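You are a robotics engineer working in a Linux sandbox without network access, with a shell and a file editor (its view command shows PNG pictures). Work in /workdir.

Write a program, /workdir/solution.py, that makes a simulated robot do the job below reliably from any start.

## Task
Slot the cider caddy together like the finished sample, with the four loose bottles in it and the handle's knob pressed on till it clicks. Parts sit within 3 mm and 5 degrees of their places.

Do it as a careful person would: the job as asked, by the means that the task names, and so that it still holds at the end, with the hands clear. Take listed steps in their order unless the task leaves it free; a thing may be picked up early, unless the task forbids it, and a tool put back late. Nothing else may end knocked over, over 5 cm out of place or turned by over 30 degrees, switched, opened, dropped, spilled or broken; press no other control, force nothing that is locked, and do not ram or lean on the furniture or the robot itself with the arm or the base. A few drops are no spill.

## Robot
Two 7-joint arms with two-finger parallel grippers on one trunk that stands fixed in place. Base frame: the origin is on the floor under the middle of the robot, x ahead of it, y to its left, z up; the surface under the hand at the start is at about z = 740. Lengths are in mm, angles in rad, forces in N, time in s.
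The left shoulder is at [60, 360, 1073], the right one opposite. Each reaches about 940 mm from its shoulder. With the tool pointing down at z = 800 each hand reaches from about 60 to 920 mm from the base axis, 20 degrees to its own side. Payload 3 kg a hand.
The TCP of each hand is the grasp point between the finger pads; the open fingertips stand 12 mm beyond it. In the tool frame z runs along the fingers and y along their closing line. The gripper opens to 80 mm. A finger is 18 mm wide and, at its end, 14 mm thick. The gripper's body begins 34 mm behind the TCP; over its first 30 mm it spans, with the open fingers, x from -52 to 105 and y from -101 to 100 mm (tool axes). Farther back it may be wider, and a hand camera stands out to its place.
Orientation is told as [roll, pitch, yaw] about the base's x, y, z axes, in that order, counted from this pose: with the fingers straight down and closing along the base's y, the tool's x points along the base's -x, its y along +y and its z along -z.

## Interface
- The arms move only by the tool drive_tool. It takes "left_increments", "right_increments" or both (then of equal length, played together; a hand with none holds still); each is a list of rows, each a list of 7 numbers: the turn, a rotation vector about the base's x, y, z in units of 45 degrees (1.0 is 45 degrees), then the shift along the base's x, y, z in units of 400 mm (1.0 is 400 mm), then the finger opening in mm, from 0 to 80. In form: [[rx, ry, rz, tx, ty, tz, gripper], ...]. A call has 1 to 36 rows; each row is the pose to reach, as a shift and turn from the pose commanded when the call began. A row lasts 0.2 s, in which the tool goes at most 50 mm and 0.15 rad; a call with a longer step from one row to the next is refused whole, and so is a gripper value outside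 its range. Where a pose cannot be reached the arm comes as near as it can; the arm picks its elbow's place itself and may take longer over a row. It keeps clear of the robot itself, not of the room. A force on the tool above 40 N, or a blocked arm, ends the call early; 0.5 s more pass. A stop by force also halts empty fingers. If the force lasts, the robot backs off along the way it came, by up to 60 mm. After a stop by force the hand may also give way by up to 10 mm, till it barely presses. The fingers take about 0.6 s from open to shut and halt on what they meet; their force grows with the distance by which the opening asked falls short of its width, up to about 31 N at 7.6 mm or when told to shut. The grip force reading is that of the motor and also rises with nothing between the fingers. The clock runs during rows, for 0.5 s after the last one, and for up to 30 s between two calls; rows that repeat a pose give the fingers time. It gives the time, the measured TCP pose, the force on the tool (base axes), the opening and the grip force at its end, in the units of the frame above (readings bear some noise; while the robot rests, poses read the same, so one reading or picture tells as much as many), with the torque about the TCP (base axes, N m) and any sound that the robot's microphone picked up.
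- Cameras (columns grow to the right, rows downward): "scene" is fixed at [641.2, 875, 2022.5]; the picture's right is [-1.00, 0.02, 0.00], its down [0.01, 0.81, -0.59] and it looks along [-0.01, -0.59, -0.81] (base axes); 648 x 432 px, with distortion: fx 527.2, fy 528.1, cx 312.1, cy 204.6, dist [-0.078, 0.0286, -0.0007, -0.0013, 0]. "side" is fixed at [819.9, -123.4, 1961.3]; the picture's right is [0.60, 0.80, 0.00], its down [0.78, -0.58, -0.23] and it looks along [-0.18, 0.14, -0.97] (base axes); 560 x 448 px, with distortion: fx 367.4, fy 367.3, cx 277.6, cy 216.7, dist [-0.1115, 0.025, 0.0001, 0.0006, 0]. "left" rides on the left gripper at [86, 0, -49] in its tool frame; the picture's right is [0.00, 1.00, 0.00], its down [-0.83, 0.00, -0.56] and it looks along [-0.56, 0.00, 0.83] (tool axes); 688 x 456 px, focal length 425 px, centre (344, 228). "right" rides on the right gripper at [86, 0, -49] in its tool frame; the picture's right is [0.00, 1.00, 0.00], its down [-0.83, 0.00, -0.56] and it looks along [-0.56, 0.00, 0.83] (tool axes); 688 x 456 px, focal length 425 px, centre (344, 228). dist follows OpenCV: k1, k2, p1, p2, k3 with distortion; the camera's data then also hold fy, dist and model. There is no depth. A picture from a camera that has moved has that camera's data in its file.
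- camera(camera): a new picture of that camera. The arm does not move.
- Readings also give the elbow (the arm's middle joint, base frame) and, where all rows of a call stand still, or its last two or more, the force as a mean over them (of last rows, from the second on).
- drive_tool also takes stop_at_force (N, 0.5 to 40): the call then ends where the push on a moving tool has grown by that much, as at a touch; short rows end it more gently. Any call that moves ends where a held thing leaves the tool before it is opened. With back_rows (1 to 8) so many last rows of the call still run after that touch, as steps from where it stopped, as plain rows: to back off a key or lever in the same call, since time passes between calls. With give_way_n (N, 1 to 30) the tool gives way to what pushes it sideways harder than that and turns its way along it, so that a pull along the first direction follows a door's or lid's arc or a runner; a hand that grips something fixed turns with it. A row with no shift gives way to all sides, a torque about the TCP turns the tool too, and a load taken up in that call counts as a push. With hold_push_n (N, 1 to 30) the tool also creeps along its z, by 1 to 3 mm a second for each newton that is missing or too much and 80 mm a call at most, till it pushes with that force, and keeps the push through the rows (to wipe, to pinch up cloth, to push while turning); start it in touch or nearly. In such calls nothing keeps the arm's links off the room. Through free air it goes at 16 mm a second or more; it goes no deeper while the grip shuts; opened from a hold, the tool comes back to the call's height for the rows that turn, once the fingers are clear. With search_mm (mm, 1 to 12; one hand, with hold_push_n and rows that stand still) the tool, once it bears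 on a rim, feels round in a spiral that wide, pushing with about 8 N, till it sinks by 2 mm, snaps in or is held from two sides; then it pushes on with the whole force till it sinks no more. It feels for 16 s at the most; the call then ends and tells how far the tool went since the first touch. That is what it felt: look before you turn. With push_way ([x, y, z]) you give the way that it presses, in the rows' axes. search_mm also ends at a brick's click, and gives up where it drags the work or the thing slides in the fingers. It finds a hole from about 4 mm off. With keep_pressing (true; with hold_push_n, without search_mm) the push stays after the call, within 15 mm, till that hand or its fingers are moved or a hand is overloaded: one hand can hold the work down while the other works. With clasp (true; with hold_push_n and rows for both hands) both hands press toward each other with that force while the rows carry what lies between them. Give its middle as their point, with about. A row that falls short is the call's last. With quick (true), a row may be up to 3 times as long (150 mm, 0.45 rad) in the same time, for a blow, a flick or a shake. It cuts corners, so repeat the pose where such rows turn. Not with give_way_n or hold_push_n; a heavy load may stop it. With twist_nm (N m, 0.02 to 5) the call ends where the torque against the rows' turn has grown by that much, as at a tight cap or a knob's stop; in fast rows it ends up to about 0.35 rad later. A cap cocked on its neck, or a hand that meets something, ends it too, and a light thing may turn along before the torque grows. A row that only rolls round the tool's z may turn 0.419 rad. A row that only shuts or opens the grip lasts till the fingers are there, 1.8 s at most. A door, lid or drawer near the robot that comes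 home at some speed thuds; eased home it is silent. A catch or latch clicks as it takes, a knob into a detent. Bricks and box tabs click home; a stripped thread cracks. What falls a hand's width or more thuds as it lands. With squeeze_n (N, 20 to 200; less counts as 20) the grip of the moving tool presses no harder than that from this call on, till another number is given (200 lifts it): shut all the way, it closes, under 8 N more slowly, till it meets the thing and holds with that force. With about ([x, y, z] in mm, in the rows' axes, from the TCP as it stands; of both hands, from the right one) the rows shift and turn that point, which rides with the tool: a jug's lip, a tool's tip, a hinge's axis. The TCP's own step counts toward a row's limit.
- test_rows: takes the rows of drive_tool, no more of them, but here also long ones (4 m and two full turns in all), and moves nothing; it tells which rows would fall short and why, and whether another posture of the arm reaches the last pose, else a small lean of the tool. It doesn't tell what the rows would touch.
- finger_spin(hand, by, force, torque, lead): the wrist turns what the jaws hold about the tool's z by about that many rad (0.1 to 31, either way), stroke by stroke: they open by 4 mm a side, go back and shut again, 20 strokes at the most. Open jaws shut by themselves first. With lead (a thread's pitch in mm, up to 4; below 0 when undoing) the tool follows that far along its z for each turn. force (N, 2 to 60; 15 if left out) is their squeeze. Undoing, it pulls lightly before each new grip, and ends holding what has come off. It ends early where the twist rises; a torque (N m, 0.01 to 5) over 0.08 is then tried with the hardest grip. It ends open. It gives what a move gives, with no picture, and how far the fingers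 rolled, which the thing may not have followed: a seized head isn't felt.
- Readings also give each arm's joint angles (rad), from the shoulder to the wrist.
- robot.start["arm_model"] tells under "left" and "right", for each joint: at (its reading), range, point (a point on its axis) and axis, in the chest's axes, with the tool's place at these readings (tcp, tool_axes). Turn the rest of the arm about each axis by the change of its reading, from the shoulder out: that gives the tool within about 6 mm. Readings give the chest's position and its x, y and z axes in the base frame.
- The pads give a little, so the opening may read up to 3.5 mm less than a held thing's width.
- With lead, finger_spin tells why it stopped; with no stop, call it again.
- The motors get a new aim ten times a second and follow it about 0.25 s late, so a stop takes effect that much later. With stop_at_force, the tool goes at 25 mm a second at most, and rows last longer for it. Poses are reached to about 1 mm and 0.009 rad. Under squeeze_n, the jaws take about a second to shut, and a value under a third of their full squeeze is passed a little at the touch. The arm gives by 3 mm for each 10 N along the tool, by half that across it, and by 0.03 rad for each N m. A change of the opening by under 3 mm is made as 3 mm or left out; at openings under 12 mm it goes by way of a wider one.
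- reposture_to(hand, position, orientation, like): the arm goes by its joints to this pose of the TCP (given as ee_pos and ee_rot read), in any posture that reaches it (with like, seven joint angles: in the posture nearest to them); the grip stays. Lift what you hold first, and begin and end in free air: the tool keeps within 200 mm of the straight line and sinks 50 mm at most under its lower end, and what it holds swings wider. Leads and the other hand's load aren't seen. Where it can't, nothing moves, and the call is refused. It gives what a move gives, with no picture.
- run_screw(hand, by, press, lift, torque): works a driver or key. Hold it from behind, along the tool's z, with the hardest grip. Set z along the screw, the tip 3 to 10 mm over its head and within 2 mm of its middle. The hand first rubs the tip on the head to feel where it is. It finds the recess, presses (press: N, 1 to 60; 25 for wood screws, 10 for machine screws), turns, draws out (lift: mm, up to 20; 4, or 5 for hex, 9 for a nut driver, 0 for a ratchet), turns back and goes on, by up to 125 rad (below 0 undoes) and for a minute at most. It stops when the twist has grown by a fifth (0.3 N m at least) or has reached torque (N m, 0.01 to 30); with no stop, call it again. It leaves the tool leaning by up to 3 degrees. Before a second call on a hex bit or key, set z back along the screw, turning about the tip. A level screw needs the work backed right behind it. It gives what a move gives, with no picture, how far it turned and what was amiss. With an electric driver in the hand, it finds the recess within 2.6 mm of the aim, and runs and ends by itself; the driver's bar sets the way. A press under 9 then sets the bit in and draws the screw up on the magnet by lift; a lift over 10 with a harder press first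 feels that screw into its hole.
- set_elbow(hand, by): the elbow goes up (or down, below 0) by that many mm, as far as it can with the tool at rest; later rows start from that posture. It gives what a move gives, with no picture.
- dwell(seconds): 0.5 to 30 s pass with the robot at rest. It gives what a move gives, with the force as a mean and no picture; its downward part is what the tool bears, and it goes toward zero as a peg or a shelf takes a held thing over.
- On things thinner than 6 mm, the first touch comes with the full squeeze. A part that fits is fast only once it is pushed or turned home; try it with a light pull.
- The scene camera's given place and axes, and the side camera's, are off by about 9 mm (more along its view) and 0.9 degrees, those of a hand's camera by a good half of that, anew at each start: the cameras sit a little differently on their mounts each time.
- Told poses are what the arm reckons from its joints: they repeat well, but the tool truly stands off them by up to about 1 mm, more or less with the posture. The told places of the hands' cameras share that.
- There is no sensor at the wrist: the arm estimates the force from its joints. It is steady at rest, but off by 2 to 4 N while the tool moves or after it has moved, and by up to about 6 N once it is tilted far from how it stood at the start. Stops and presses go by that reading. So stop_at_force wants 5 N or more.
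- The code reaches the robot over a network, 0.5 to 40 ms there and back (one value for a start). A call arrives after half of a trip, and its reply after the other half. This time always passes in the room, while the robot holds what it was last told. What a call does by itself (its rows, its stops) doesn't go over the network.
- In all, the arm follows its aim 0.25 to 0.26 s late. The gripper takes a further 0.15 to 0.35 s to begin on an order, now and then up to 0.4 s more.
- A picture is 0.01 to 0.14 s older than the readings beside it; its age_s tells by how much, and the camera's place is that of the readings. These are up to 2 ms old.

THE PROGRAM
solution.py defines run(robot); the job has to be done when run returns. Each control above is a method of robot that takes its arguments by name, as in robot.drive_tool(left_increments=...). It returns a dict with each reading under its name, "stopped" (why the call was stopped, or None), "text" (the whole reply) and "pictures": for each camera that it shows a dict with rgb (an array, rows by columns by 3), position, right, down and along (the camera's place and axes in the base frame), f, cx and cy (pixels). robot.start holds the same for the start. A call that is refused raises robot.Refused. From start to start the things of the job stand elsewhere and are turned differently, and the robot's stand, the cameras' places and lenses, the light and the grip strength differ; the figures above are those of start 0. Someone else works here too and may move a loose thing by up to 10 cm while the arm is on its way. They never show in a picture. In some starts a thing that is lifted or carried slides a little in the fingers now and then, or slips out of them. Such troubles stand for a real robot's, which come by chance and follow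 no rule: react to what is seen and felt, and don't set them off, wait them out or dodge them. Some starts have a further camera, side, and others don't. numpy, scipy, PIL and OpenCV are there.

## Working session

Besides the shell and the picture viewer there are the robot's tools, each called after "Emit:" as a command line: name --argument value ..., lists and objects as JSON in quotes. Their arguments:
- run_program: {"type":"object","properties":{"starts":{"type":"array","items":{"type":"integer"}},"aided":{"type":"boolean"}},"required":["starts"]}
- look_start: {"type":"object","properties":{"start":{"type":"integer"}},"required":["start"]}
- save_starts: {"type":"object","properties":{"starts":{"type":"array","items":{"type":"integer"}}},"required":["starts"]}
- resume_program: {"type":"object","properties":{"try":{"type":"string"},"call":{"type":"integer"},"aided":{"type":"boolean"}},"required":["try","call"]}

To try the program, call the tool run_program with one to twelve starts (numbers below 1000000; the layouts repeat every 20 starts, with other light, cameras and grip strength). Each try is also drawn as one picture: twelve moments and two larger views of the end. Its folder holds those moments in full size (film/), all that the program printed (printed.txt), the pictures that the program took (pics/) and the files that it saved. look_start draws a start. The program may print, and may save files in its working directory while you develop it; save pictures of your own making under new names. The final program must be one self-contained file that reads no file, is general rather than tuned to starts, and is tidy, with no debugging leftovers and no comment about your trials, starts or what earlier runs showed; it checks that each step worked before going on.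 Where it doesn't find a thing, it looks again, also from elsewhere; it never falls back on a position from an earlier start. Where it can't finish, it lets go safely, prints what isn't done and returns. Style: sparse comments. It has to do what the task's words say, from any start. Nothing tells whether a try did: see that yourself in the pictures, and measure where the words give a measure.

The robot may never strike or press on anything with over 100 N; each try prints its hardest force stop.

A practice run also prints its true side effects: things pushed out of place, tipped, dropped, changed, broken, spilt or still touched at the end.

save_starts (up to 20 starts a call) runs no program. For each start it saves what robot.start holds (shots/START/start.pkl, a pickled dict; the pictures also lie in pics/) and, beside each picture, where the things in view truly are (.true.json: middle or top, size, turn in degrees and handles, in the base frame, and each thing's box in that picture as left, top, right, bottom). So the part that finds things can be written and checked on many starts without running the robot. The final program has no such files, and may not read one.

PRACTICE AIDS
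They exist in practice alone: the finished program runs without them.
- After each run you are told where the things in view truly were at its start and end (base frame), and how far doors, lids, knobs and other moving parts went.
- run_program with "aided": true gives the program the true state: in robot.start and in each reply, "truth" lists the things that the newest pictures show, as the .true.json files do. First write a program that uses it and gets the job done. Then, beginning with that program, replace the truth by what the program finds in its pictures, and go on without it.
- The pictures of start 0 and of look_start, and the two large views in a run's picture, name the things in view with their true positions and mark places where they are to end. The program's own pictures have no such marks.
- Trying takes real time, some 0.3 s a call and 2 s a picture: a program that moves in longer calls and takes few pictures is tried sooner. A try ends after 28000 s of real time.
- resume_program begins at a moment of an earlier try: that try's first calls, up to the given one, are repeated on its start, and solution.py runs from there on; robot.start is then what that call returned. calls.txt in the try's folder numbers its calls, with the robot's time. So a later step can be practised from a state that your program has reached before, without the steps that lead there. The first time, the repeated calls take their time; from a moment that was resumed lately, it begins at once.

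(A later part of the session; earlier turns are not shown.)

```bash
cd /workdir && cat src/g_plan.py
```

```text
# ---------------------------------------------------------------- planning

class Grasp:
    """A pose of the tool in a part's frame, with the part's width between the pads."""

    def __init__(self, T, width, cost=0.0):
        self.T, self.width, self.cost = T, width, cost
        self.opening, self.release = min(width + 22, 80), min(width + 12, 80)


def fan(points, pitches, width, yaw=0, easy=0, cost=0.0):
    return [Grasp(hand_pose(point, yaw, sign * pitch, PAD), width, cost + abs(pitch - easy) / 50)
            for point in points for pitch in pitches for sign in ((1, -1) if pitch % 180 else (1,))]


def shy(lean, height):
    """How far a leaning hand stays short of a point at this height, for its fingertips to clear the table."""
    return max(0, 8 + (9.5 * abs(np.sin(rad(lean))) + 2.4 - height) / np.cos(rad(lean)))


def lying(points, leans, width, height, yaw=0, roll=0):
    """Grasps of a part that lies on its side, closing along its y (yaw 0), its x (yaw 90) or its z (roll 90)."""
    return [Grasp(at(*point, yaw) @ spin(X, roll) @ hand_pose((0, 0, 0), 0, lean + 90 - roll, PAD + shy(lean, height)) @ at(yaw=flip),
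                  width, abs(lean) / 50) for point in points for lean in leans for flip in (0, 180)]


def pinches(board):
    """Grasps by the faces, all round a board's rim."""
    rim = np.flatnonzero(board.n2[:, 1] > 0.9)[5::10]
    return [Grasp(hand_pose((point - 9 * n) * [1, 0, 1], 0, np.degrees(np.arctan2(-n[0], n[2])) + lean, PAD), 2 * board.high[1], 1 + abs(lean) / 50)
            for point, n in zip(board.points[rim], board.n1[rim]) for lean in (0, 40, -40)]


DIVIDER_GRASPS = (fan([(21, 0, 49), (-21, 0, 49)], (0, 15, 30), 8) + fan([(42, 0, 49), (-42, 0, 49)], (0, 15, 30, 42), 8, cost=0.3)
                  + fan([(52, 0, 50), (-52, 0, 50)], (0, 20, 40, 55), 8, cost=1.2))
GRASPS = {
    FLOOR: fan([(81, 0, 21), (-81, 0, 21)], (0, 15), 44),
    END: fan([(0, 0, 194)], (0, 15, 30), 12),
    RAIL: fan([(19, 0, 44), (-19, 0, 44)], (0, 8, 20), 8) + fan([(38, 0, 42), (-38, 0, 42)], (0, 15, 30), 8, cost=1.0),
    LOWER: DIVIDER_GRASPS,
    UPPER: DIVIDER_GRASPS,
    PEG: (fan([(0, 0, 42)], (0, 20, 40), 26, 90) + fan([(0, 6, 45), (0, -6, 45)], (38, 41, 44, 59, 63), 26, 90)
          + fan([(0, 0, 42)], (0, 20, 40), 20, cost=0.3)),
    BOTTLE: fan([(0, 0, 122)], (0, 15, 25, 35), 28),
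    KNOB: fan([(0, 0, 13)], (0,), 28) + fan([(0, 0, 15)], (20, 35), 28) + fan([(1, 0, 15.5), (-1, 0, 15.5)], (48,), 28, cost=1),
    HANDLE: fan([(0, 0, 3.2)], (90,), 28, easy=90),
    HOLDER: fan([(0, 0, 22), (48, 0, 22)], (0, 20, 35), 50),
    REST: fan([(55, 0, 18)], (0, 15), 44),
}
# Further grasps, only to get a fallen part up again.
LEANS = 0, 20, -20, 40, -40
ROUGH = {
    END: pinches(END) + lying([(0, 0, 173)], LEANS, 69, 6, 90) + lying([(0, 0, 190)], (0, -20, -40), 54, 6, 90),
    RAIL: pinches(RAIL) + lying([(x, 0, 25) for x in (0, 25, -25, 50, -50)], (0, 15, -15, 30, -30), 50, 4, roll=90),
    **{d: pinches(d) + lying([(x, 0, 30) for x in (22, -22, 50, -50)], (0, 15, -15, 30, -30), 60, 4, roll=90) for d in (LOWER, UPPER)},
    PEG: (lying([(0, 0, 39)], LEANS, 26, 10, 90) + lying([(0, 0, 39), (0, 0, 14)], LEANS, 20, 13)
          + lying([(0, 0, 26)], (0, 25, -25), 52, 10, roll=90) + lying([(0, 0, 26)], (0, 25, -25), 52, 13, 90, 90)
          + fan([(0, 0, 12)], (180, 160), 20, easy=180) + fan([(2.5, 0, 12), (-2.5, 0, 12)], (135,), 20, easy=180)),
    BOTTLE: lying([(0, 0, 55)], (0, -25, 25, -45), 51, 25) + lying([(0, 0, 25)], (25, 50), 51, 25) + lying([(0, 0, 122)], (0, -25, -50), 28, 25),
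    KNOB: (lying([(0, 0, 11)], LEANS, 28, 14) + lying([(0, 0, 10.5)], (0,), 21, 11, roll=90)
           + fan([(0, 0, 8)], (180, 160), 28, easy=180) + fan([(1, 0, 5.5), (-1, 0, 5.5)], (132,), 28, easy=180)),
    HANDLE: lying([(0, 0, 6)], (0, 30, 55), 28, 14) + lying([(0, 0, z) for z in (45, 85, 130, 174)], (0, 30, -30, -55), 16, 8),
}
SMALL, BOARDS = (PEG, KNOB, BOTTLE), (END, RAIL, LOWER, UPPER)
NOTHING = ()
SLIDE = 36.0
UP = np.array([[0, 0, 25.0]])


class Seat:
    """A place in the caddy, in the floor's frame; a part comes in by the offsets in way and stays once it is within depth."""

    def __init__(self, shape, T, way, stage):
        self.shape, self.T, self.way, self.stage = shape, T, np.array(way, float), stage
        self.thing, self.anchors, self.corrections = None, [], 0
        self.depth = {END: 50, HANDLE: 171, KNOB: 14}.get(shape, 6)


def make_seats():
    seats = []
    for shape, T in ASSEMBLED[1:]:
        x, y = np.sign(T[:2, 3])
        stage, way = {LOWER: (0, [(0, 0, 22), (0, 0, 8)]), UPPER: (1, [(0, 0, 80), (0, 0, 66)]),
                      END: (2, [(58 * x, 0, 42), (55 * x, 0, 6)]), PEG: (3, [(14 * x, 0, 42), (0, 0, 31)]),
                      RAIL: (3, [(0, 14 * y, 74), (0, 0, 56)]), BOTTLE: (4, [(0, 0, 96), (0, 0, 80)]),
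                      HANDLE: (5, [(195, 0, 0), (180, 0, 0)]), KNOB: (6, [(-40, 0, 0), (-24, 0, 0)])}[shape]
        seats.append(Seat(shape, T, way, stage))
    for seat in seats:
        seat.anchors = [s for s in seats if s.shape is {UPPER: LOWER, RAIL: END, HANDLE: END, KNOB: HANDLE}.get(seat.shape)]
    return sorted(seats, key=lambda seat: (seat.stage, seat.shape is RAIL))


def backed(T, by):
    return T @ at(z=-by)


def all_grasps(shape):
    return GRASPS[shape] + ROUGH.get(shape, [])


def hand_points(tool, opening):
    return np.concatenate([apply(tool, PALM.hull[::12])] + [finger.hull[::3] for finger in fingers(FINGER, tool, opening)])


def suited(shape, grasp, lie):
    """The lie, labelled so that a grasp comes from above and clears the table; None if it cannot."""
    T = min((lie @ twin for twin in twins(shape)), key=lambda T: (T @ grasp.T)[2, 2])
    tool = T @ grasp.T
    return T if tool[2, 2] < -0.3 and min(part.lowest for part in [Thing(PALM, tool)] + fingers(FINGER, tool, grasp.opening)) > 2 else None


def ladder(shape, onwards):
    """The lies by way of which a part can be brought into the grasp of one of some plans, each with the plan that takes it on."""
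    rests, steps, plans = lies(shape), {}, onwards
    for _ in rests:
        for plan, (k, lie) in itertools.product(sorted(plans, key=lambda plan: plan.cost), enumerate(rests)):
            if k not in steps and (T := suited(shape, plan.grasp, lie)) is not None:
                steps[k] = T, plan
        plans = [Plan(grasp.cost, arm=onwards[0].arm, grasp=grasp) for grasp in all_grasps(shape)
                 if shape in BOARDS or any(suited(shape, grasp, rests[k]) is not None for k in steps)]
    return [step for k, step in steps.items() if k or shape not in BOARDS]


class Plan:
    """An arm takes thing @ taken with a grasp and leaves it at goal @ put, coming in by the offsets in way.

    With a giver (a plan for the other arm) it takes the thing from that arm's hand, which waits at meeting.
    """

    def __init__(self, cost=np.inf, thing=None, arm=None, grasp=None, taken=None, put=None, goal=None, way=()):
        self.cost, self.thing, self.arm, self.grasp, self.taken, self.put = cost, thing, arm, grasp, taken, put
        self.goal, self.way, self.giver, self.meeting = goal, way, None, None


class Ground:
    """Distances to the things, each taken as solid down to the table."""
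    CELL, LOW, SIZE = 4.0, np.array([100, -760, TABLE]), np.array([250, 380, 56])

    def __init__(self, things):
        patches = [patch for t in things for patch in np.split(apply(t.T, t.shape.corners), t.shape.cuts)]
        height = np.full(self.SIZE[1::-1], -99, np.float32)
        for patch in sorted(patches, key=lambda patch: patch[:, 2].max()):
            cv2.fillPoly(height, [np.round((patch[:, :2] - self.LOW[:2]) / self.CELL).astype(np.int32)], patch[:, 2].max() - TABLE)
        level = np.array([cv2.distanceTransform((height < k * self.CELL).astype(np.uint8), cv2.DIST_L2, 5)
                          for k in range(self.SIZE[2])]).clip(0, 99) ** 2
        self.field = level.copy()
        for k in (1, 2, 3, 5, 7, 10):
            np.minimum(self.field[k:], level[:-k] + k * k, out=self.field[k:])

    def clearance(self, points):
        i, j, k = np.moveaxis(np.clip((points - self.LOW) / self.CELL + 0.5, 0, self.SIZE - 1).astype(int), -1, 0)
        return np.sqrt(self.field[k, j, i]) * self.CELL


def sheet(x, y, z, step=12):
    return np.stack(np.meshgrid(np.linspace(-x, x, int(2 * x / step) + 1), np.linspace(-y, y, int(2 * y / step) + 1), [z]), -1).reshape(-1, 3)


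def lane(side, pitch):
    """Points of the hand as it puts a peg in."""
    hand = apply(at(yaw=90 - 90 * side) @ hand_pose((PEG_X + 6, 0, 48), 180 * (pitch > 0), pitch, PAD), PALM.hull)
    hand = hand[hand[:, 2] < 120]
    return hand[np.unique(np.round(hand / [24, 24, 10]), axis=0, return_index=True)[1]]


# The room that the work needs about the floor: for the ends, for the hand with a peg (either way up), for the hands above.
END_ROOM = sheet(135, 88, 0, 22)
LANES = [[lane(side, pitch) for pitch in (41, -59)] for side in (1, -1)]
HEAD_ROOM = np.r_[sheet(112, 112, 115, 40), sheet(100, 172, 125, 40), sheet(330, 100, 160, 40)]
BALLS = [Shape("ball", [Lathe(GREY, [(r * np.sin(a), -r * np.cos(a)) for a in np.linspace(0, np.pi, 9)])], 30) for r in Chain.BALLS + 15]
WORK = Shape("work", [block(GREY, (-150, 150), (-120, 120), (0, 200)), block(GREY, (-270, 270), (-100, 100), (0, 200))], 20)


class Planner(Bench):
    def __init__(self, robot):
        super().__init__(robot)
        self.seats, self.floor, self.site = make_seats(), None, None
        self.known_takes, self.misses, self.regrasps = {}, Counter(), Counter()

    def caddy(self):
        return [self.floor] + [seat.thing for seat in self.seats if seat.thing]

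    def loose(self, shape):
        return [t for t in super().loose(shape) if all(t is not seat.thing for seat in self.seats)]

    def small(self):
        return [t for shape in SMALL for t in self.loose(shape)]

    def open_seats(self):
        stage = min((seat.stage for seat in self.seats if not seat.thing), default=None)
        return [seat for seat in self.seats if seat.stage == stage and not seat.thing]

    def goal(self, seat):
        """Where a part has to go, given how the parts that take it stand; along the handle these sway, so there the floor counts."""
        nominal = T = self.floor.T @ seat.T
        anchors = [a for a in seat.anchors if a.thing]
        if len(anchors) == 1:
            T = anchors[0].thing.T @ inv(anchors[0].T) @ seat.T
        if len(anchors) == 2:
            joints = [np.r_[a.T[0, 3], seat.T[1, 3], seat.T[2, 3] + 40 * (seat.shape is RAIL)] for a in anchors]
            planned = apply(self.floor.T, joints)
            found = np.array([apply(a.thing.T @ inv(a.T), joint) for a, joint in zip(anchors, joints)])
            R = swing(planned[0] - planned[1], found[0] - found[1])
            T = pose(found.mean(0) + R @ (T[:3, 3] - planned.mean(0)), R @ T[:3, :3])
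        return T @ at(z=apply(inv(T), nominal[:3, 3])[2]) if seat.shape in (HANDLE, KNOB) else T

    def way(self, seat):
        return seat.way @ (self.goal(seat) @ inv(seat.T))[:3, :3].T

    def stance(self, arm, poses, things, width):
        """What it costs to have the hand at these poses, for nearness to the things and for awkward joints."""
        q, awkward = arm.chain.solve(poses)
        if not np.isfinite(awkward).all():
            return np.inf
        room = 14.0
        for T, joints in zip(poses, q):
            room = arm.room(T, things, width, NOTHING, joints, room)
            if room < 2:
                return np.inf
        return awkward.max() + 3.5 * ramp(room, 14, 2) ** 2 + 5 * ramp(-arm.sign * poses[0][1, 3], 130, 350)

    def cheapest(self, arm, grasp, T, shape, judge, limit):
        """The twin of a part at T that suits a grasp best, and its cost."""
        options = [twin for twin in twins(shape) if (T @ twin @ grasp.T)[2, 2] < 0.17]
        best = limit, None
        if options:
            tools = [T @ twin @ grasp.T for twin in options]
            bias = np.array([abs(tool[2, 1]) * 6 + abs(arm.chain.twist(tool) - arm.chain.bearing(tool)) / 300 for tool in tools])
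            bounds = arm.chain.solve(tools)[1] + bias
            for k in np.argsort(bounds):
                if bounds[k] < best[0]:
                    cost = judge(tools[k]) + bias[k]
                    if cost < best[0]:
                        best = cost, options[k]
        return best

    @staticmethod
    def coming(tool):
        return [tool, backed(tool, 35), backed(tool, 75), shifted(tool, 40 * Z)]

    @staticmethod
    def going(tool, way):
        return [tool, shifted(tool, 40 * Z)] + [shifted(tool, step * share) for step in way for share in (0.5, 1)]

    def taking(self, arm, grasp, thing, things):
        def judge(tool):
            if arm.room(tool, [thing], grasp.opening, NOTHING, limit=3) < 1.5:
                return np.inf
            return self.stance(arm, self.coming(tool), things, grasp.opening)

        key = arm, grasp, hash(b"".join(t.T.tobytes() for t in [thing] + things))
        if key not in self.known_takes:
            self.known_takes[key] = self.cheapest(arm, grasp, thing.T, thing.shape, judge, np.inf)
        return self.known_takes[key]

    def putting(self, arm, grasp, shape, goal, way, things, limit=np.inf):
        return self.cheapest(arm, grasp, goal, shape, lambda tool: self.stance(arm, self.going(tool, way), things, grasp.release), limit)

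    def surcharge(self, thing, arm, grasp):
        return grasp.cost + abs(thing.p[1] - 150 * arm.sign) / 600 + 1.2 * self.misses[thing, arm] + 3 * self.misses[thing, arm, grasp]

    def blocked(self, shape, goal, way, things):
        path = [Thing(shape, shifted(goal, step * share)) for step in way for share in (0, 0.5, 1)]
        return any(between(part, t, 3) < 3 for t in things if t not in self.caddy() for part in path)

    def plan(self, thing, goal, way, ignored=(), in_hand=False, limit=9.0, arms=None, grasps=None):
        """The best way for one arm to take a thing and put it at the goal, coming in by the offsets in way."""
        things = [t for t in self.things if t is not thing and t not in ignored]
        best = Plan(limit)
        if self.blocked(thing.shape, goal, way, things):
            return best
        for grasp, arm in itertools.product(sorted(grasps or GRASPS[thing.shape], key=lambda grasp: grasp.cost), arms or self.arms):
            cost = (grasp.cost if in_hand else self.surcharge(thing, arm, grasp)) + abs(goal[1, 3] - 150 * arm.sign) / 600
            if cost < best.cost:
                take_cost, taken = (0, at()) if in_hand else self.taking(arm, grasp, thing, things)
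                if cost + take_cost < best.cost:
                    put_cost, put = self.putting(arm, grasp, thing.shape, goal, way, things, best.cost - cost - take_cost)
                    if put is not None:
                        best = Plan(cost + put_cost + take_cost, thing, arm, grasp, taken, put, goal, way)
< truncated lines 282-315 >
...pe, inv(first.grasp.T))) > 25
                    and all(self.stance(arm, path, things, 80) < 4 for arm, path in paths.items())):
                return costs[k] + 3 * ramp(spare, 16, 3), T
        return np.inf, None

    def plan_handover(self, thing, goal, way, ignored=(), limit=26.0, arms=None):
        """The best way for one arm to take a thing as it lies and to pass it to the other, which puts it at the goal."""
        things = [t for t in self.things if t is not thing and t not in ignored]
        best = Plan(limit)
        for arm in () if self.blocked(thing.shape, goal, way, things) else arms or self.arms:
            firsts = self.takes(arm.other, thing, ignored)[:8]
            puts = [(grasp, *self.putting(arm, grasp, thing.shape, goal, way, things)) for grasp in GRASPS[thing.shape] if firsts]
            seconds = [Plan(cost + grasp.cost, thing, arm, grasp, None, put, goal, way) for grasp, cost, put in puts if put is not None]
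            pairs = sorted(itertools.product(firsts, seconds), key=lambda pair: pair[0].cost + pair[1].cost)
            for (first, second), twin in itertools.product(pairs[:60], twins(thing.shape)[::6 if thing.shape.round else 1]):
                if first.cost + second.cost + 3.5 < best.cost:
                    cost, meeting = self.meeting(first, second, inv(first.grasp.T) @ twin @ second.grasp.T)
                    if first.cost + second.cost + cost < best.cost:
                        best = Plan(first.cost + second.cost + cost, thing, arm, second.grasp, twin, second.put, goal, way)
                        best.giver, best.meeting = first, meeting
        return best

    def openings(self, thing, others, ground):
        """Shifts along the table that are free for a part, those first after which a hand has most room to take it."""
        gaps, shifts = {t: between(thing, t, 6) for t in others}, []
        for yaw in range(0, 360, 15):
            for length in range(12, 200, 12):
                moved = Thing(thing.shape, at(yaw=yaw) @ at(length) @ at(yaw=-yaw) @ thing.T)
                if inset(self.outline, moved.middle) < 40 or any(between(moved, t, 6) < before - 1.5 for t, before in gaps.items()):
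                    break
                shifts += [moved.p - thing.p] * (length > 20)
        options = [(tool, grasp.opening) for grasp in all_grasps(thing.shape) for twin in twins(thing.shape)
                   if (tool := thing.T @ twin @ grasp.T)[2, 2] < -0.5 and abs(tool[2, 1]) < 0.1 + 0.3 * (thing.shape in BOARDS)]
        if not (shifts and options):
            return []
        awkward = np.minimum(*(arm.chain.solve([tool for tool, _ in options])[1] for arm in self.arms))
        shifts = np.array(shifts)
        costs = [np.minimum(extra, 9) + 9 * ramp(ground.clearance(hand_points(*option) + shifts[:, None]).min(1), 25, 0)
                 for option, extra in zip(options, awkward)]
        return shifts[np.argsort(np.sort(costs, 0)[:3].mean(0) + norm(shifts, axis=1) / 60)]

    def plan_drag(self, thing, ignored=()):
        """An arm, its pose with the shut fingertips on top of a part, and the shift by which they draw it into the open."""
        others = [t for t in self.things if t is not thing and t not in ignored]
        ground, sky = Ground(others), thing.middle + 9000 * Z
        feet = (thing.middle + sheet(48, 48, 0, 8)) * [1, 1, 0] + TABLE * Z
        tops = sky + (feet - sky) * thing.shape.entry(apply(inv(thing.T), sky), apply(inv(thing.T), feet), 0)[:, None].clip(0, 1)
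        heights = tops[:, 2].reshape(13, 13) - TABLE
        firm = ndimage.minimum_filter(heights, 3 if thing.shape in BOARDS else 1).ravel() > (4 if thing.shape in BOARDS else 0.85 * heights.max())
        tops = sorted(tops[firm], key=lambda top: norm(top - thing.middle))
        hands = [hand_pose((0, 0, 0), yaw, lean) @ at(-9.5 * np.sign(lean), 0, -12) for yaw in range(0, 360, 30) for lean in (0, 25, 45)]
        presses = [(shifted(hand, top), norm(top - thing.middle) / 25 + 4 * (1 + hand[2, 2])) for top in tops[::len(tops) // 7 + 1] for hand in hands]
        options = sorted(((cost + awkward, arm, tool) for arm in self.arms if presses
                          for (tool, cost), awkward in zip(presses, arm.chain.solve([tool for tool, _ in presses])[1])
                          if np.isfinite(awkward) and arm.room(tool, others, 0, limit=4) > 3), key=lambda option: option[0])
        for by in self.openings(thing, others, ground)[:40] if options else ():
            for _, arm, tool in options[:40]:
                if self.stance(arm, [shifted(tool, by * share + z * Z) for share, z in ((1, 0), (0.5, 0), (0, 0), (0, 40), (1, 40))], others, 0) < 12:
                    return arm, tool, by

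    def arms_for(self, seat):
        """The handle and the knob each go in by the arm on their side, so that the other arm can back them up."""
        return {HANDLE: [self.left], KNOB: [self.right]}.get(seat.shape, self.arms)

    def plan_seat(self, seat, ignored=(), in_hand=False, leeway=0):
        """The best plan to fill a seat with one of the loose parts."""
        best, goal = Plan(), self.goal(seat)
        for thing in sorted(self.loose(seat.shape), key=lambda t: norm(t.p - goal[:3, 3]))[:1 if in_hand else None]:
            limit = min(best.cost, 9 + leeway + 3 * (seat.shape not in SMALL) + 2 * self.regrasps[thing])
            plan = self.plan(thing, goal, self.way(seat), ignored, in_hand, limit, self.arms_for(seat))
            best = plan if plan.arm else best
        return best

    def onwards(self, seat):
        """The ways to fill a seat with a part that is already in a hand, the best first."""
        goal = self.goal(seat)
        thing = min(self.loose(seat.shape), key=lambda t: norm(t.p - goal[:3, 3]))
        plans = [self.plan(thing, goal, self.way(seat), self.small(), True, 18, [arm], [grasp])
                 for arm in self.arms_for(seat) for grasp in GRASPS[seat.shape]]
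        return sorted((plan for plan in plans if plan.arm), key=lambda plan: plan.cost)

    def sweep(self, plan, in_hand=False):
        """The forearm, the hand and its load at the stations of a plan."""
        grasp = plan.grasp
        poses = [] if in_hand or plan.giver else self.coming(plan.thing.T @ plan.taken @ grasp.T)
        poses += [] if plan.goal is None else self.going(plan.goal @ plan.put @ grasp.T, plan.way)
        parts = [part for T in poses for part in plan.arm.body(T, grasp.opening, (plan.thing.shape, inv(grasp.T)))]
        balls = [Thing(ball, pose(p)) for q in plan.arm.chain.solve(poses)[0] for ball, p in zip(BALLS, plan.arm.chain.links(q))]
        parts += [ball for ball in balls if ball.lowest < TABLE + 150]
        return parts + (self.sweep(plan.giver) if plan.giver else [])

    def crowd(self, site):
        """The small things that would be in the way of work at a site, or hard to get at beside it."""
        room = apply(site, np.concatenate([sheet(160, 135, 10), HEAD_ROOM] + [options[0] for options in LANES]))
        return [t for t in self.small() if t.distance(room).min() < 14]

    def sites(self):
        """Poses of the floor that leave room for the work, with their costs, the best first; its x points to the left."""
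        fixed = [t for t in self.things if t not in self.caddy() + self.small()]
        early, late = (Ground([t for t in fixed if t in self.sample or t.shape not in gone])
                       for gone in ((LOWER, UPPER), (LOWER, UPPER, END, RAIL)))
        present = at(*self.floor.p[:2], TABLE, 90 + wrap(heading(self.floor.T) - 90, 180))
        sites = np.array([present] + [at(x, y, TABLE, yaw) for x in range(470, 721, 8) for y in range(-160, 161, 8) for yaw in range(42, 139, 8)])
        costs = []
        for part in np.array_split(sites, 40):
            def placed(points):
                return points @ part[:, :3, :3].transpose(0, 2, 1) + part[:, None, :3, 3]

            room = np.minimum(early.clearance(placed(END_ROOM)).min(1), late.clearance(placed(HEAD_ROOM)).min(1))
            edge = inset(self.outline, placed(sheet(135, 78, 0, 150))).min(1)
            lanes = np.array([[late.clearance(placed(points)).min(1) for points in options] for options in LANES])
            costs += list(6 * ramp(room, 36, 0) ** 2 + 5 * ramp(edge, 45, 0) ** 2 + 50 * (np.minimum(room, edge) < 4)
                          + (4 * ramp(lanes, 20, 0) ** 2 + 20 * (lanes < 2) + [[0], [1]]).min(1).sum(0))
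        yaws = np.array([heading(T) for T in sites])
        costs += ((yaws - 90) / 30) ** 2 + ((sites[:, 0, 3] - 570) / 110) ** 2 + (sites[:, 1, 3] / 130) ** 2
        costs[0] -= 0.8
        for k in np.argsort(costs)[:100]:
            costs[k] += 0.4 * (len(self.crowd(sites[k])) - 7)
        found = []
        for _ in range(5):
            k = np.argmin(costs)
            found.append((costs[k], sites[k]))
            costs += 30 * ramp(norm(sites[:, :2, 3] - sites[k, :2, 3], axis=1) + 2 * np.abs(yaws - yaws[k]), 50, 0)
        return found

    def riders(self, stand):
        """The parts that lie on the rest or stand in a rack, the tallest last."""
        shapes = {REST: [HANDLE], RACK: [LOWER, UPPER, RAIL, END]}.get(stand.shape, [])
        return [t for shape in shapes for t in self.loose(shape) if stand.distance(t.hull).min() < 3 and norm((t.middle - stand.middle)[:2]) < 70]

    def slide_by(self, stand, by):
        for thing in [stand] + self.riders(stand):
            thing.T = shifted(thing.T, by)

    def slides(self):
        """Ways to make room by sliding the holder, the rest or a rack whose divider is boxed in a little outward: {stand: shift}."""
        choices = []
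        for stand in self.loose(HOLDER) + self.loose(REST) + self.loose(RACK):
            load = [stand] + self.riders(stand)
            others = [t for t in self.things if t not in load + self.small()]
            ways = [turn(Z * rad(yaw)) @ Y * np.sign(stand.p[1]) for yaw in (0, 30, -30, 60, -60)]
            if stand.shape is RACK:
                divider = load[1]
                around = [t for t in others + load if t is not divider]
                boxed_in = all(self.taking(arm, grasp, divider, around)[0] > 8 for grasp in GRASPS[divider.shape] for arm in self.arms)
                ways = [stand.T[:3, 1]] * boxed_in
            free = [(stand, SLIDE * way) for way in ways if inset(self.outline, stand.hull + SLIDE * way).min() > 8
                    and all(between(Thing(t.shape, shifted(t.T, SLIDE * way)), other, 10) > 8 for t in load for other in others)]
            choices.append(free[:1] + [None] * (stand.shape is not RACK or not free))
        return [dict(filter(None, choice)) for choice in itertools.product(*choices)]

    def rehearse(self, site):
        """Plans the whole build at a site; returns the cost of its hardest step."""
        before, costs = {t: t.T for t in self.things}, [0.0]
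        if not self.stands_at(site):
            costs.append(self.plan(self.floor, site, UP, self.small(), limit=20).cost)
        self.floor.T = site
        while self.open_seats() and max(costs) < 20:
            for seat in self.open_seats():
                plan = self.plan_seat(seat, self.small(), seat.shape in SMALL)
                if plan.arm:
                    plan.thing.T, seat.thing = self.goal(seat), plan.thing
                    costs.append(plan.cost)
                    break
            else:
                costs.append(30 - len(costs) / 2)
                note("stuck at", seat.shape.name)
        for seat in self.seats:
            seat.thing = None
        restore_poses(before)
        note("rehearsal", site[:3, 3], heading(site), np.array(costs))
        return max(costs)

    def stands_at(self, site):
        return np.all(np.array(gap(nearest_twin(FLOOR, self.floor.T, site), site)) < (5, 2.5))

    def choose_site(self):
        """Where to build, and what to slide aside for it."""
        def supposing(slides, task, *arguments):
            for stand, by in slides.items():
                self.slide_by(stand, by)
            result = task(*arguments)
            for stand, by in slides.items():
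                self.slide_by(stand, -by)
            return result

        options = [(cost + 2.5 * len(slides), site, slides) for slides in self.slides() for cost, site in supposing(slides, self.sites)]
        tried = []
        for cost, site, slides in sorted(options, key=lambda option: option[0])[:8]:
            note("site cost", cost, [t.name for t in slides])
            tried.append((supposing(slides, self.rehearse, site) + 0.6 * len(tried), site, slides))
            if min(entry[0] for entry in tried) < 6.5 + 0.6 * len(tried):
                break
        _, site, slides = min(tried, key=lambda entry: entry[0])
        return site, {stand: shifted(stand.T, by) for stand, by in slides.items()}

    def spots(self, thing, lie, keep_clear, onward=None, both_hands=False):
        """Free poses on the table, the best first; with onward (a plan), ones from which its hand can take the thing."""
        ground = Ground([t for t in self.things if t is not thing] + keep_clear)
        grid = np.stack(np.meshgrid(np.arange(420, 860, 12), np.arange(-560, 561, 12), [TABLE]), -1).reshape(-1, 3)
        here = thing.middle * [1, 1, 0] + TABLE * Z
        travel = norm(grid - here, axis=1) / 300 + 2 * ramp(np.minimum(*(norm(grid - arm.chain.shoulder, axis=1) for arm in self.arms)), 700, 900)
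        travel += both_hands * 5 * ramp(np.abs(grid[:, 1]), 130, 350)
        yaws, costs = heading(thing.T) + np.arange(0, 360, 20), []
        for yaw in yaws:
            T = at(yaw=yaw) @ lie
            outline = grid[:, None] + apply(T, thing.shape.hull[::len(thing.shape.hull) // 24]) * [1, 1, 0]
            room = np.minimum(ground.clearance(outline), inset(self.outline, outline) + 10).min(1)
            cost = travel + 3 * ramp(room, 100, 22) ** 2 + 99 * (room < 22) + abs(wrap(yaw - yaws[0])) / 400
            if onward:
                tool = T @ onward.grasp.T
                hand = np.concatenate([apply(backed(tool, by), PALM.hull[::8]) for by in (0, 50)])
                wrists = grid + apply(tool, -207 * Z) - onward.arm.chain.shoulder
                twist = wrap(yaw_of(tool) - np.degrees(np.arctan2(wrists[:, 1], wrists[:, 0])) + 45 * onward.arm.sign)
                cost += 6 * ramp(ground.clearance(grid[:, None] + hand[hand[:, 2] < 300]).min(1), 30, 0) ** 2
                cost += 4 * (ramp(np.abs(twist), 90, 160) + ramp(norm(wrists, axis=1), 620, 780) + ramp(norm(wrists, axis=1), 400, 280))
                cost += 5 * ramp(-onward.arm.sign * grid[:, 1], 130, 350)
            costs.append(cost)
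        costs = np.array(costs)
        for _ in range(30):
            k, j = np.unravel_index(np.argmin(costs), costs.shape)
            if costs[k, j] < 99:
                yield at(*grid[j], yaws[k]) @ lie
            costs += ramp(norm(grid - grid[j], axis=1), 70, 20) * (1 + 2 * ramp(np.abs(wrap(yaws - yaws[k])), 80, 20))[:, None]
```

```bash
cd /workdir && sed -n 208,252p src/g_plan.py
```

```text
    def way(self, seat):
        return seat.way @ (self.goal(seat) @ inv(seat.T))[:3, :3].T

    def stance(self, arm, poses, things, width):
        """What it costs to have the hand at these poses, for nearness to the things and for awkward joints."""
        q, awkward = arm.chain.solve(poses)
        if not np.isfinite(awkward).all():
            return np.inf
        room = 14.0
        for T, joints in zip(poses, q):
            room = arm.room(T, things, width, NOTHING, joints, room)
            if room < 2:
                return np.inf
        return awkward.max() + 3.5 * ramp(room, 14, 2) ** 2 + 5 * ramp(-arm.sign * poses[0][1, 3], 130, 350)

    def cheapest(self, arm, grasp, T, shape, judge, limit):
        """The twin of a part at T that suits a grasp best, and its cost."""
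        options = [twin for twin in twins(shape) if (T @ twin @ grasp.T)[2, 2] < 0.17]
        best = limit, None
        if options:
            tools = [T @ twin @ grasp.T for twin in options]
            bias = np.array([abs(tool[2, 1]) * 6 + abs(arm.chain.twist(tool) - arm.chain.bearing(tool)) / 300 for tool in tools])
            bounds = arm.chain.solve(tools)[1] + bias
            for k in np.argsort(bounds):
                if bounds[k] < best[0]:
                    cost = judge(tools[k]) + bias[k]
                    if cost < best[0]:
                        best = cost, options[k]
        return best

    @staticmethod
    def coming(tool):
        return [tool, backed(tool, 35), backed(tool, 75), shifted(tool, 40 * Z)]

    @staticmethod
    def going(tool, way):
        return [tool, shifted(tool, 40 * Z)] + [shifted(tool, step * share) for step in way for share in (0.5, 1)]

    def taking(self, arm, grasp, thing, things):
        def judge(tool):
            if arm.room(tool, [thing], grasp.opening, NOTHING, limit=3) < 1.5:
                return np.inf
            return self.stance(arm, self.coming(tool), things, grasp.opening)
```

```bash
cd /workdir && sed -n 1,380p src/h_job.py
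```

```text
# ---------------------------------------------------------------- handling

ON_TABLE = spread(8, 0.6, 0.5, 5)
SINKING, TURNING = spread(0.25, 0.3, 6), np.r_[3, 0.5, 3, rad([0.9, 5, 0.7])]
PLAY = {FLOOR: FIXED, END: np.r_[0.6, 0.6, 0.3, rad([1.2, 0.2, 0.5])], HANDLE: spread(0.6, 0.3, 2.5), KNOB: spread(0.8, 0.5, 2.5),
        BOTTLE: spread(1, 0.08, 0.15), **dict.fromkeys((RAIL, LOWER, UPPER, PEG), spread(0.8, 0.5, 0.3))}
NEAR, FAR = (8, 5, 3, 2), (30, 20, 12, 7, 4, 2)
# Guesses at how a part has moved in the fingers: the fit that makes a guess needless, its penalty, mm sunk, degrees swung, reaches.
SLIPS = ([(0.95, 0.06 * (sunk > 0), sunk, 0, NEAR) for sunk in (0, 3, 6, 9)] + [(0.85, 0.15, 0, 0, reaches) for reaches in (NEAR, FAR)]
         + [(0.6, 0.2, 0, swung, FAR) for swung in (10, -10, 22, -22, 40, -40)])


def enough(thing):
    """The share of a thing's outline that has to be found; glass gives weak edges."""
    return 0.33 if thing.shape is BOTTLE else 0.48


def shows(quality, thing):
    return merit(quality, [thing]) > enough(thing)


def may_be_there(quality, thing):
    """Whether a thing shows, as far as it is not hidden."""
    share, count = quality[thing]
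    return shows(quality, thing) or share * count + 6 > 0.65 * count


class Handler(Planner):
    def __init__(self, robot):
        super().__init__(robot)
        self.attempt, self.missing, self.drags = None, [], Counter()

    def park(self, *arms):
        for arm in arms:
            try:
                arm.park()
            except NoWay:
                arm.other.park()
                arm.park()

    def spot_check(self, thing, views):
        """Refits a resting thing; it is lost if it does not show there."""
        before = thing.T
        for reaches in (NEAR, FAR):
            quality = fit({thing: spread(0.3, 0.4)}, views, self.things, reaches, [([thing], pose(thing.middle), ON_TABLE)])
            note("spot", thing.name, quality[thing], step_between(before, thing.T))
            if shows(quality, thing):
                return gap(before, nearest_twin(thing.shape, thing.T, before))
            thing.T = before
        raise Lost(thing)

    def close_on(self, arm, thing, grasp):
        """Goes the last of the way to a thing and shuts the fingers on it."""
        tool = thing.T @ grasp.T
        arm.settle(backed(tool, 24))
        if arm.feel((tool - arm.T)[:3, 3], 7) and gap(arm.T, tool)[0] > 3:
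            raise Lost(thing)
        arm.grip(0)
        note("grip", thing.name, arm.width, step_between(tool, arm.T))
        if not -4.5 < arm.width - grasp.width < 1.5:
            arm.grip(grasp.opening)
            raise Lost(thing)
        pad = inv(arm.T) @ tool @ at(z=PAD)
        squared = pose(pad[:3, 3] * [1, 0, 1], swing(pad[:3, 1], Y) @ pad[:3, :3])
        arm.take(thing, squared @ at(z=-PAD) @ inv(grasp.T), grasp)

    def take_hold(self, plan):
        """Looks at the thing from above, goes down and shuts the fingers on it."""
        arm, thing, grasp = plan.arm, plan.thing, plan.grasp
        self.park(arm.other)
        self.attempt, thing.T = plan, thing.T @ plan.taken
        arm.travel(backed(thing.T @ grasp.T, 75), grasp.opening)
        for back in (75, 40):
            if back < 75:
                arm.move(backed(thing.T @ grasp.T, back), speed=16)
            before = thing.T
            shift, degrees = self.spot_check(thing, [arm.snap()])
            thing.T = nearest_twin(thing.shape, thing.T, before)
            if shift > 10 or degrees > 12:
                self.attempt = None
                raise Trouble(f"the {thing.name} had moved")
        self.close_on(arm, thing, grasp)

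    def hand_over(self, plan):
        taker, giver, thing = plan.arm, plan.giver.arm, plan.thing
        giver.travel(plan.meeting)
        self.attempt = plan
        giver.take(thing, giver.hold @ plan.taken, giver.grasp)
        taker.travel(backed(thing.T @ plan.grasp.T, 75), plan.grasp.opening)
        self.watch_load(giver, [giver.snap(), taker.snap()])
        tool = thing.T @ plan.grasp.T
        if min(between(a, b, 5) for a in taker.body(tool, plan.grasp.opening) for b in giver.body(load=NOTHING)) < 0.5:
            raise Trouble(f"the {thing.name} has shifted in the fingers")
        taker.move(backed(tool, 50), speed=12)
        self.close_on(taker, thing, plan.grasp)
        giver.release()
        giver.move(backed(giver.T, 75), speed=10)
        giver.park()

    def pick(self, plan):
        if plan.giver:
            self.pick(plan.giver)
            self.hand_over(plan)
        else:
            self.take_hold(plan)
            plan.arm.move(shifted(plan.arm.T, 40 * Z), speed=10)

    def hidden(self, thing):
        """Among the bottles too little shows of a divider to measure it."""
        return thing.shape in (LOWER, UPPER) and any(t.shape is BOTTLE for t in self.caddy())

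    def watch(self, arm, views, extra=None):
        """Refits the caddy, trusting this arm's own camera for where it is."""
        members = self.caddy()
        level = at(*self.floor.p[:2], TABLE, heading(self.floor.T)) @ inv(self.floor.T)
        free = {t: PLAY[t.shape] for t in members if t.shape is not BOTTLE and not self.hidden(t)}
        slack = {v: spread(0.25, 0.04) if v.mount is arm.mount else spread(1.2, 0.2) for v in views}
        before = {t: level @ t.T for t in members}
        for reaches in (NEAR, FAR):
            restore_poses(before)
            quality = fit({**free, **(extra or {})}, views, self.things, reaches, [(members, self.floor.T, spread(5, 0.15, 0.6, 2))], slack=slack)
            note("watch", "%.2f" % merit(quality, free), *[f"{t.name} {quality[t][0]:.2f}/{quality[t][1]} {np.round(step_between(before[t], t.T) * [1, 1, 1, 57, 57, 57], 1)}" for t in [*members[:1], *(extra or ())]])
            if merit(quality, free) > 0.5:
                return quality
        restore_poses(before)
        raise Lost(self.floor)

    def watch_load(self, arm, views):
        """Refits what an arm holds. It is taken to have at most sunk in the fingers, unless a turn explains far more."""
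        thing, pad, results = arm.held, arm.T @ at(z=PAD), []
        for good, penalty, sunk, swung, reaches in SLIPS:
            if results and max(result[0] for result in results) > good * (0.55 if thing.shape is BOTTLE else 1):
                continue
            thing.T = shifted(pad @ spin(Y, swung) @ at(z=-PAD) @ arm.first_hold, -sunk * Z)
            group = ([thing], pad, TURNING) if penalty > 0.1 else ([thing], pose(pad[:3, 3]), SINKING)
            quality = fit({thing: FIXED}, views, self.things, reaches, [group])
            results.append((quality[thing][0] - penalty, penalty, quality, inv(arm.T) @ thing.T))
        _, penalty, quality, hold = max(results, key=lambda result: result[0])
        note("load", thing.name, penalty, "%.2f/%d" % quality[thing], step_between(arm.T @ arm.first_hold, arm.T @ hold) * [1, 1, 1, 57, 57, 57], np.array([r[0] for r in results]))
        thing.T = arm.T @ arm.hold
        if not may_be_there(quality, thing):
            raise Trouble(f"the {thing.name} does not show in the hand")
        arm.hold, arm.first_hold, thing.T = hold, hold if penalty else arm.first_hold, arm.T @ hold

    def let_go(self, arm):
        arm.release()
        arm.move(shifted(arm.T, 40 * Z), speed=8)

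    def send_watcher(self, arm, goal, tools):
        """Brings the other hand's camera to where it sees the held part and its goal, clear of these poses of the hand."""
        focus = [arm.held, Thing(arm.held.shape, goal)]
        try:
            self.approach(arm.other, focus, 190 + 0.8 * arm.held.shape.radius, facing=arm.T[:3, 1],
                          keep_off=list(zip(tools, arm.chain.solve(tools)[0])))
        except NoWay:
            note("no watcher")

    def mind_hold(self, arm, goal):
        """Makes sure that the hand has room at the goal, as the thing now lies in it."""
        tool = goal @ inv(arm.hold)
        q, awkward = arm.chain.solve([tool])
        if np.isinf(awkward[0]) or arm.room(tool, arm.obstacles(), arm.grasp.release, NOTHING, q[0]) < -1:
            raise Trouble(f"the {arm.held.name} has shifted in the fingers")

    def set_down(self, arm, goal):
        """Stands what the arm holds on the table."""
        thing = arm.held
        arm.travel(shifted(goal @ inv(arm.hold), 25 * Z))
        self.send_watcher(arm, goal, self.going(goal @ inv(arm.hold), UP))
        low = arm.T
        with suppress(Trouble):
            self.watch_load(arm, [arm.snap(), arm.other.snap()])
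            self.mind_hold(arm, goal)
            low = shifted(goal @ inv(arm.hold), 8 * Z)
        arm.settle(low)
        if not arm.feel(Z * (TABLE - 8 - thing.lowest), 6, 1.5):
            note("no touch")
        self.let_go(arm)
        thing.T = shifted(goal, (thing.p - goal[:3, 3]) * [1, 1, 0])
        self.spot_check(thing, [arm.snap(), arm.other.snap()])

    def carry(self, thing, spots, both_hands=False):
        """Takes a thing to the first of these spots that it can be brought to; returns whether there was one."""
        for spot in itertools.islice(spots, 3 if both_hands else None) if any(self.takes(arm, thing) for arm in self.arms) else ():
            plan = self.plan_handover(thing, spot, UP) if both_hands else self.plan(thing, spot, UP, limit=15, grasps=all_grasps(thing.shape))
            if plan.arm:
                note("shift", thing.name, spot[:3, 3], spot[2, :3], plan.arm.side + "+" * both_hands, plan.cost)
                self.pick(plan)
                self.set_down(plan.arm, spot @ plan.put)
                self.misses = Counter({key: count for key, count in self.misses.items() if key[0] is not thing})
                return True
        return False

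    def shift(self, thing, keep_clear=()):
        """Moves a thing out of the way of the work."""
        return any(self.carry(thing, self.spots(thing, lie, [Thing(WORK, self.site), *keep_clear])) for lie in lies(thing.shape))

    def regrasp(self, thing, onwards, both_hands=False):
        """Leaves a thing where and how the hand of one of some plans can better take it."""
        others = [t for t in self.things if t is not thing]
        for lie, onward in ladder(thing.shape, onwards) if self.regrasps[thing] < 4 else ():
            limit = max(8.5 - onward.cost, 3.5) + 2 * self.regrasps[thing]
            spots = (spot for spot in self.spots(thing, lie, [], onward, both_hands)
                     if self.taking(onward.arm, onward.grasp, Thing(thing.shape, spot), others)[0] < limit)
            if self.carry(thing, spots, both_hands):
                self.regrasps[thing] += 1
                return True
        return False

    def drag(self, thing):
        """Presses on a part that lies too tight for any grasp and draws it into the open."""
        plan = self.drags[thing] < 5 and self.plan_drag(thing)
        if not plan:
            return False
        arm, tool, by = plan
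        note("shift", thing.name, by, "drag", 0)
        self.drags[thing] += 1
        self.park(arm.other)
        arm.travel(shifted(tool, 40 * Z), 0)
        arm.settle(shifted(tool, 8 * Z))
        if arm.feel(-11 * Z, 6, 1.5):
            arm.drive([shifted(arm.T, -2.5 * Z)] * 2)
            arm.feel(by, 16)
        thing.T = shifted(thing.T, (arm.T - tool)[:3, 3] * [1, 1, 0])
        arm.feel(40 * Z, 30, 5)
        self.missing.append(thing)
        return True

    def clear(self, parts, but=None):
        """Moves one of the small things that stand among these parts; returns whether it did."""
        things = [t for t in self.small() if t is not but and any(between(part, t, 12) < 12 for part in parts)]
        return any(self.shift(t, parts) for t in things)

    def slide(self, stand, goal):
        """Draws the holder or the rest along the table, or a rack by the end that stands in it."""
        load, by = [stand] + self.riders(stand), goal[:3, 3] - stand.p
        if self.clear([Thing(t.shape, shifted(t.T, by)) for t in load]):
            return False
        grip = load[-1] if stand.shape is RACK else stand
        plan = self.plan(grip, shifted(grip.T, by), [], load, limit=14)
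        note("slide", stand.name, by, plan.cost)
        if plan.arm:
            self.take_hold(plan)
            start, plan.arm.held = plan.arm.T[:3, 3], None
            plan.arm.feel(by * [1, 1, 0], 12, 2)
            self.slide_by(stand, plan.arm.T[:3, 3] - start)
            self.let_go(plan.arm)
            view = self.glance(plan.arm, load, 300)
            for thing in load:
                self.spot_check(thing, [view])
        return True

    def look_round(self, focus, distance, count):
        """Pictures of some things from several sides, by both hands where they reach."""
        views, y = [], focus[0].middle[1]
        near, far = sorted(self.arms, key=lambda arm: -arm.sign * y)
        for arm in [near] * (count // 2) + [far if abs(y) < 200 and count > 2 else near] * (count // 2):
            self.park(arm.other)
            with suppress(NoWay):
                views.append(self.glance(arm, focus, distance, unlike=views))
        return views

    def look_about(self, point):
        """Pictures of the table round a point, from high enough to clear whatever lies there."""
        space = Thing(SPACE, at(*point[:2], TABLE))
        self.park(*self.arms)
        self.things.append(space)
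        try:
            return self.look_round([space], 360, 4)
        finally:
            self.things.remove(space)

    def rate(self, thing, views, reaches):
        """Fits a thing that may lie anyhow; returns how well it shows."""
        others, slack = [t for t in self.things if t is not thing], dict.fromkeys(views, spread(0.7, 0.1))
        share = merit(fit({thing: spread(6, 10)}, views, others, reaches, slack=slack), [thing])
        thing.T = levelled(thing.shape, thing.T)
        resting = Thing(thing.shape, settled(thing.shape, thing.T))
        if resting.T is not None:
            quality = fit({resting: FIXED}, views, others, (4, 2), [([resting], pose(resting.middle), spread(15, 0.01, 0.01, 8))], slack=slack)
            if merit(quality, [resting]) > share - 0.06:
                share, thing.T = merit(quality, [resting]), resting.T
        return share

    def hunt(self, thing, views, area):
        """Puts a thing where the views speak most for it; returns how well it shows there."""
        clues = Clues(sorted(set(thing.shape.colours)), views, self.things, self.outline, area)
        hunches = [thing.T] + [self.goal(seat) for seat in self.open_seats() if seat.shape is thing.shape]
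        rated = []
        for score, T in clues.likely_poses(thing.shape, hunches):
            guess = Thing(thing.shape, T)
            share = self.rate(guess, views, (10, 6, 4, 2))
            clearance = min(guess.lowest - TABLE, *(between(guess, t, 20) for t in self.things))
            rated.append((share + 0.5 * score - ramp(abs(clearance), 2.5, 15), share, guess.T))
            note("  guess", round(score, 2), round(share, 2), round(clearance, 1), guess.middle, guess.T[2, :3])
        _, share, thing.T = max(rated, key=lambda entry: entry[0])
        return share

    def find_again(self, thing):
        """Finds a thing that was moved or has fallen; returns the pictures taken for it."""
        if thing in self.things:
            self.things.remove(thing)
        views = self.look_about(thing.middle)
        area = [(c - 260, c + 260) for c in thing.middle[:2]]
        for stops in (STOPS, MORE_STOPS, []):
            for _ in range(2):
                if self.hunt(thing, views, area) < 0.25:
                    break
                self.things.append(thing)
                views += self.look_round([thing], 170 + thing.shape.radius, 2)
                share = self.rate(thing, views, NEAR)
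                note("found", thing.name, round(share, 2), thing.middle, thing.T[2, :3])
                if share > enough(thing):
                    return views
                self.things.remove(thing)
            views, area = views + self.tour(stops), ROOM
        raise Stuck(f"the {thing.name} cannot be found")

    def find_caddy(self):
        """Finds the floor again with all that stands on it."""
        members, centre = self.caddy(), self.floor.middle
        templates = [Template([(t.shape, inv(self.floor.T) @ t.T) for t in members], 360, 20)]
        views = self.look_about(centre)
        share, found = self.best_match(templates, views, [(c - 190, c + 190) for c in centre[:2]], 5, members)
        note("caddy", share, found and found[0].T)
        if share < 0.4:
            raise Stuck("the caddy cannot be found")
        for member, match in zip(members, found):
            member.T = match.T
        return views

    def review(self, point, views):
        """Measures again what stands round a point; returns what no longer shows."""
        members = [t for t in self.caddy() if len(self.caddy()) > 1]
        near = [t for t in self.things if t not in self.sample and norm((t.middle - point)[:2]) < 130 + t.shape.radius]
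        quality = {}
        if set(near) & set(members):
            quality = self.watch(self.right, views, {t: 2 * PLAY[t.shape] for t in members if not self.hidden(t)})
        for thing in near:
            if thing not in members:
                before = thing.T
                quality.update(fit({thing: FIXED}, views, self.things, NEAR, [([thing], pose(thing.middle), ON_TABLE)]))
                thing.T = thing.T if shows(quality, thing) and gap(before, thing.T)[0] > 2 else before
        note("review", *[f"{t.name} {q[0]:.2f}/{q[1]}" for t, q in quality.items()])
        return [t for t in quality if not may_be_there(quality, t)]


SPACE = Shape("space", [block(GREY, (-130, 130), (-130, 130), (0, 170))], 20)


# ---------------------------------------------------------------- the job

class Stuck(Exception):
    """The job cannot go on."""


ASIDE = [(0, 0), (0, 0), (0.8, 0), (-0.8, 0), (0, 1), (0, -1), (1.6, 0), (-1.6, 0)]


def clicked(reply):
    return any(sound in str(reply.get("heard")) for sound in ("snap", "click"))


class Job(Handler):
    def __init__(self, robot):
        super().__init__(robot)
        self.to_slide, self.laid, self.inspected, self.clicked = {}, False, 0, False

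    def error(self, seat):
        """How far a part is from its place in the caddy: mm and degrees."""
        place = self.floor.T @ seat.T
        T = nearest_twin(seat.shape, seat.thing.T, place)
        return norm(apply(T, seat.shape.middle) - apply(place, seat.shape.middle)), gap(T, place)[1]

    def inward(self, seat):
        return -unit(self.way(seat)[-1] * [1, 1, seat.shape is not END])

    def short(self, seat, thing, step=0 * Z):
```

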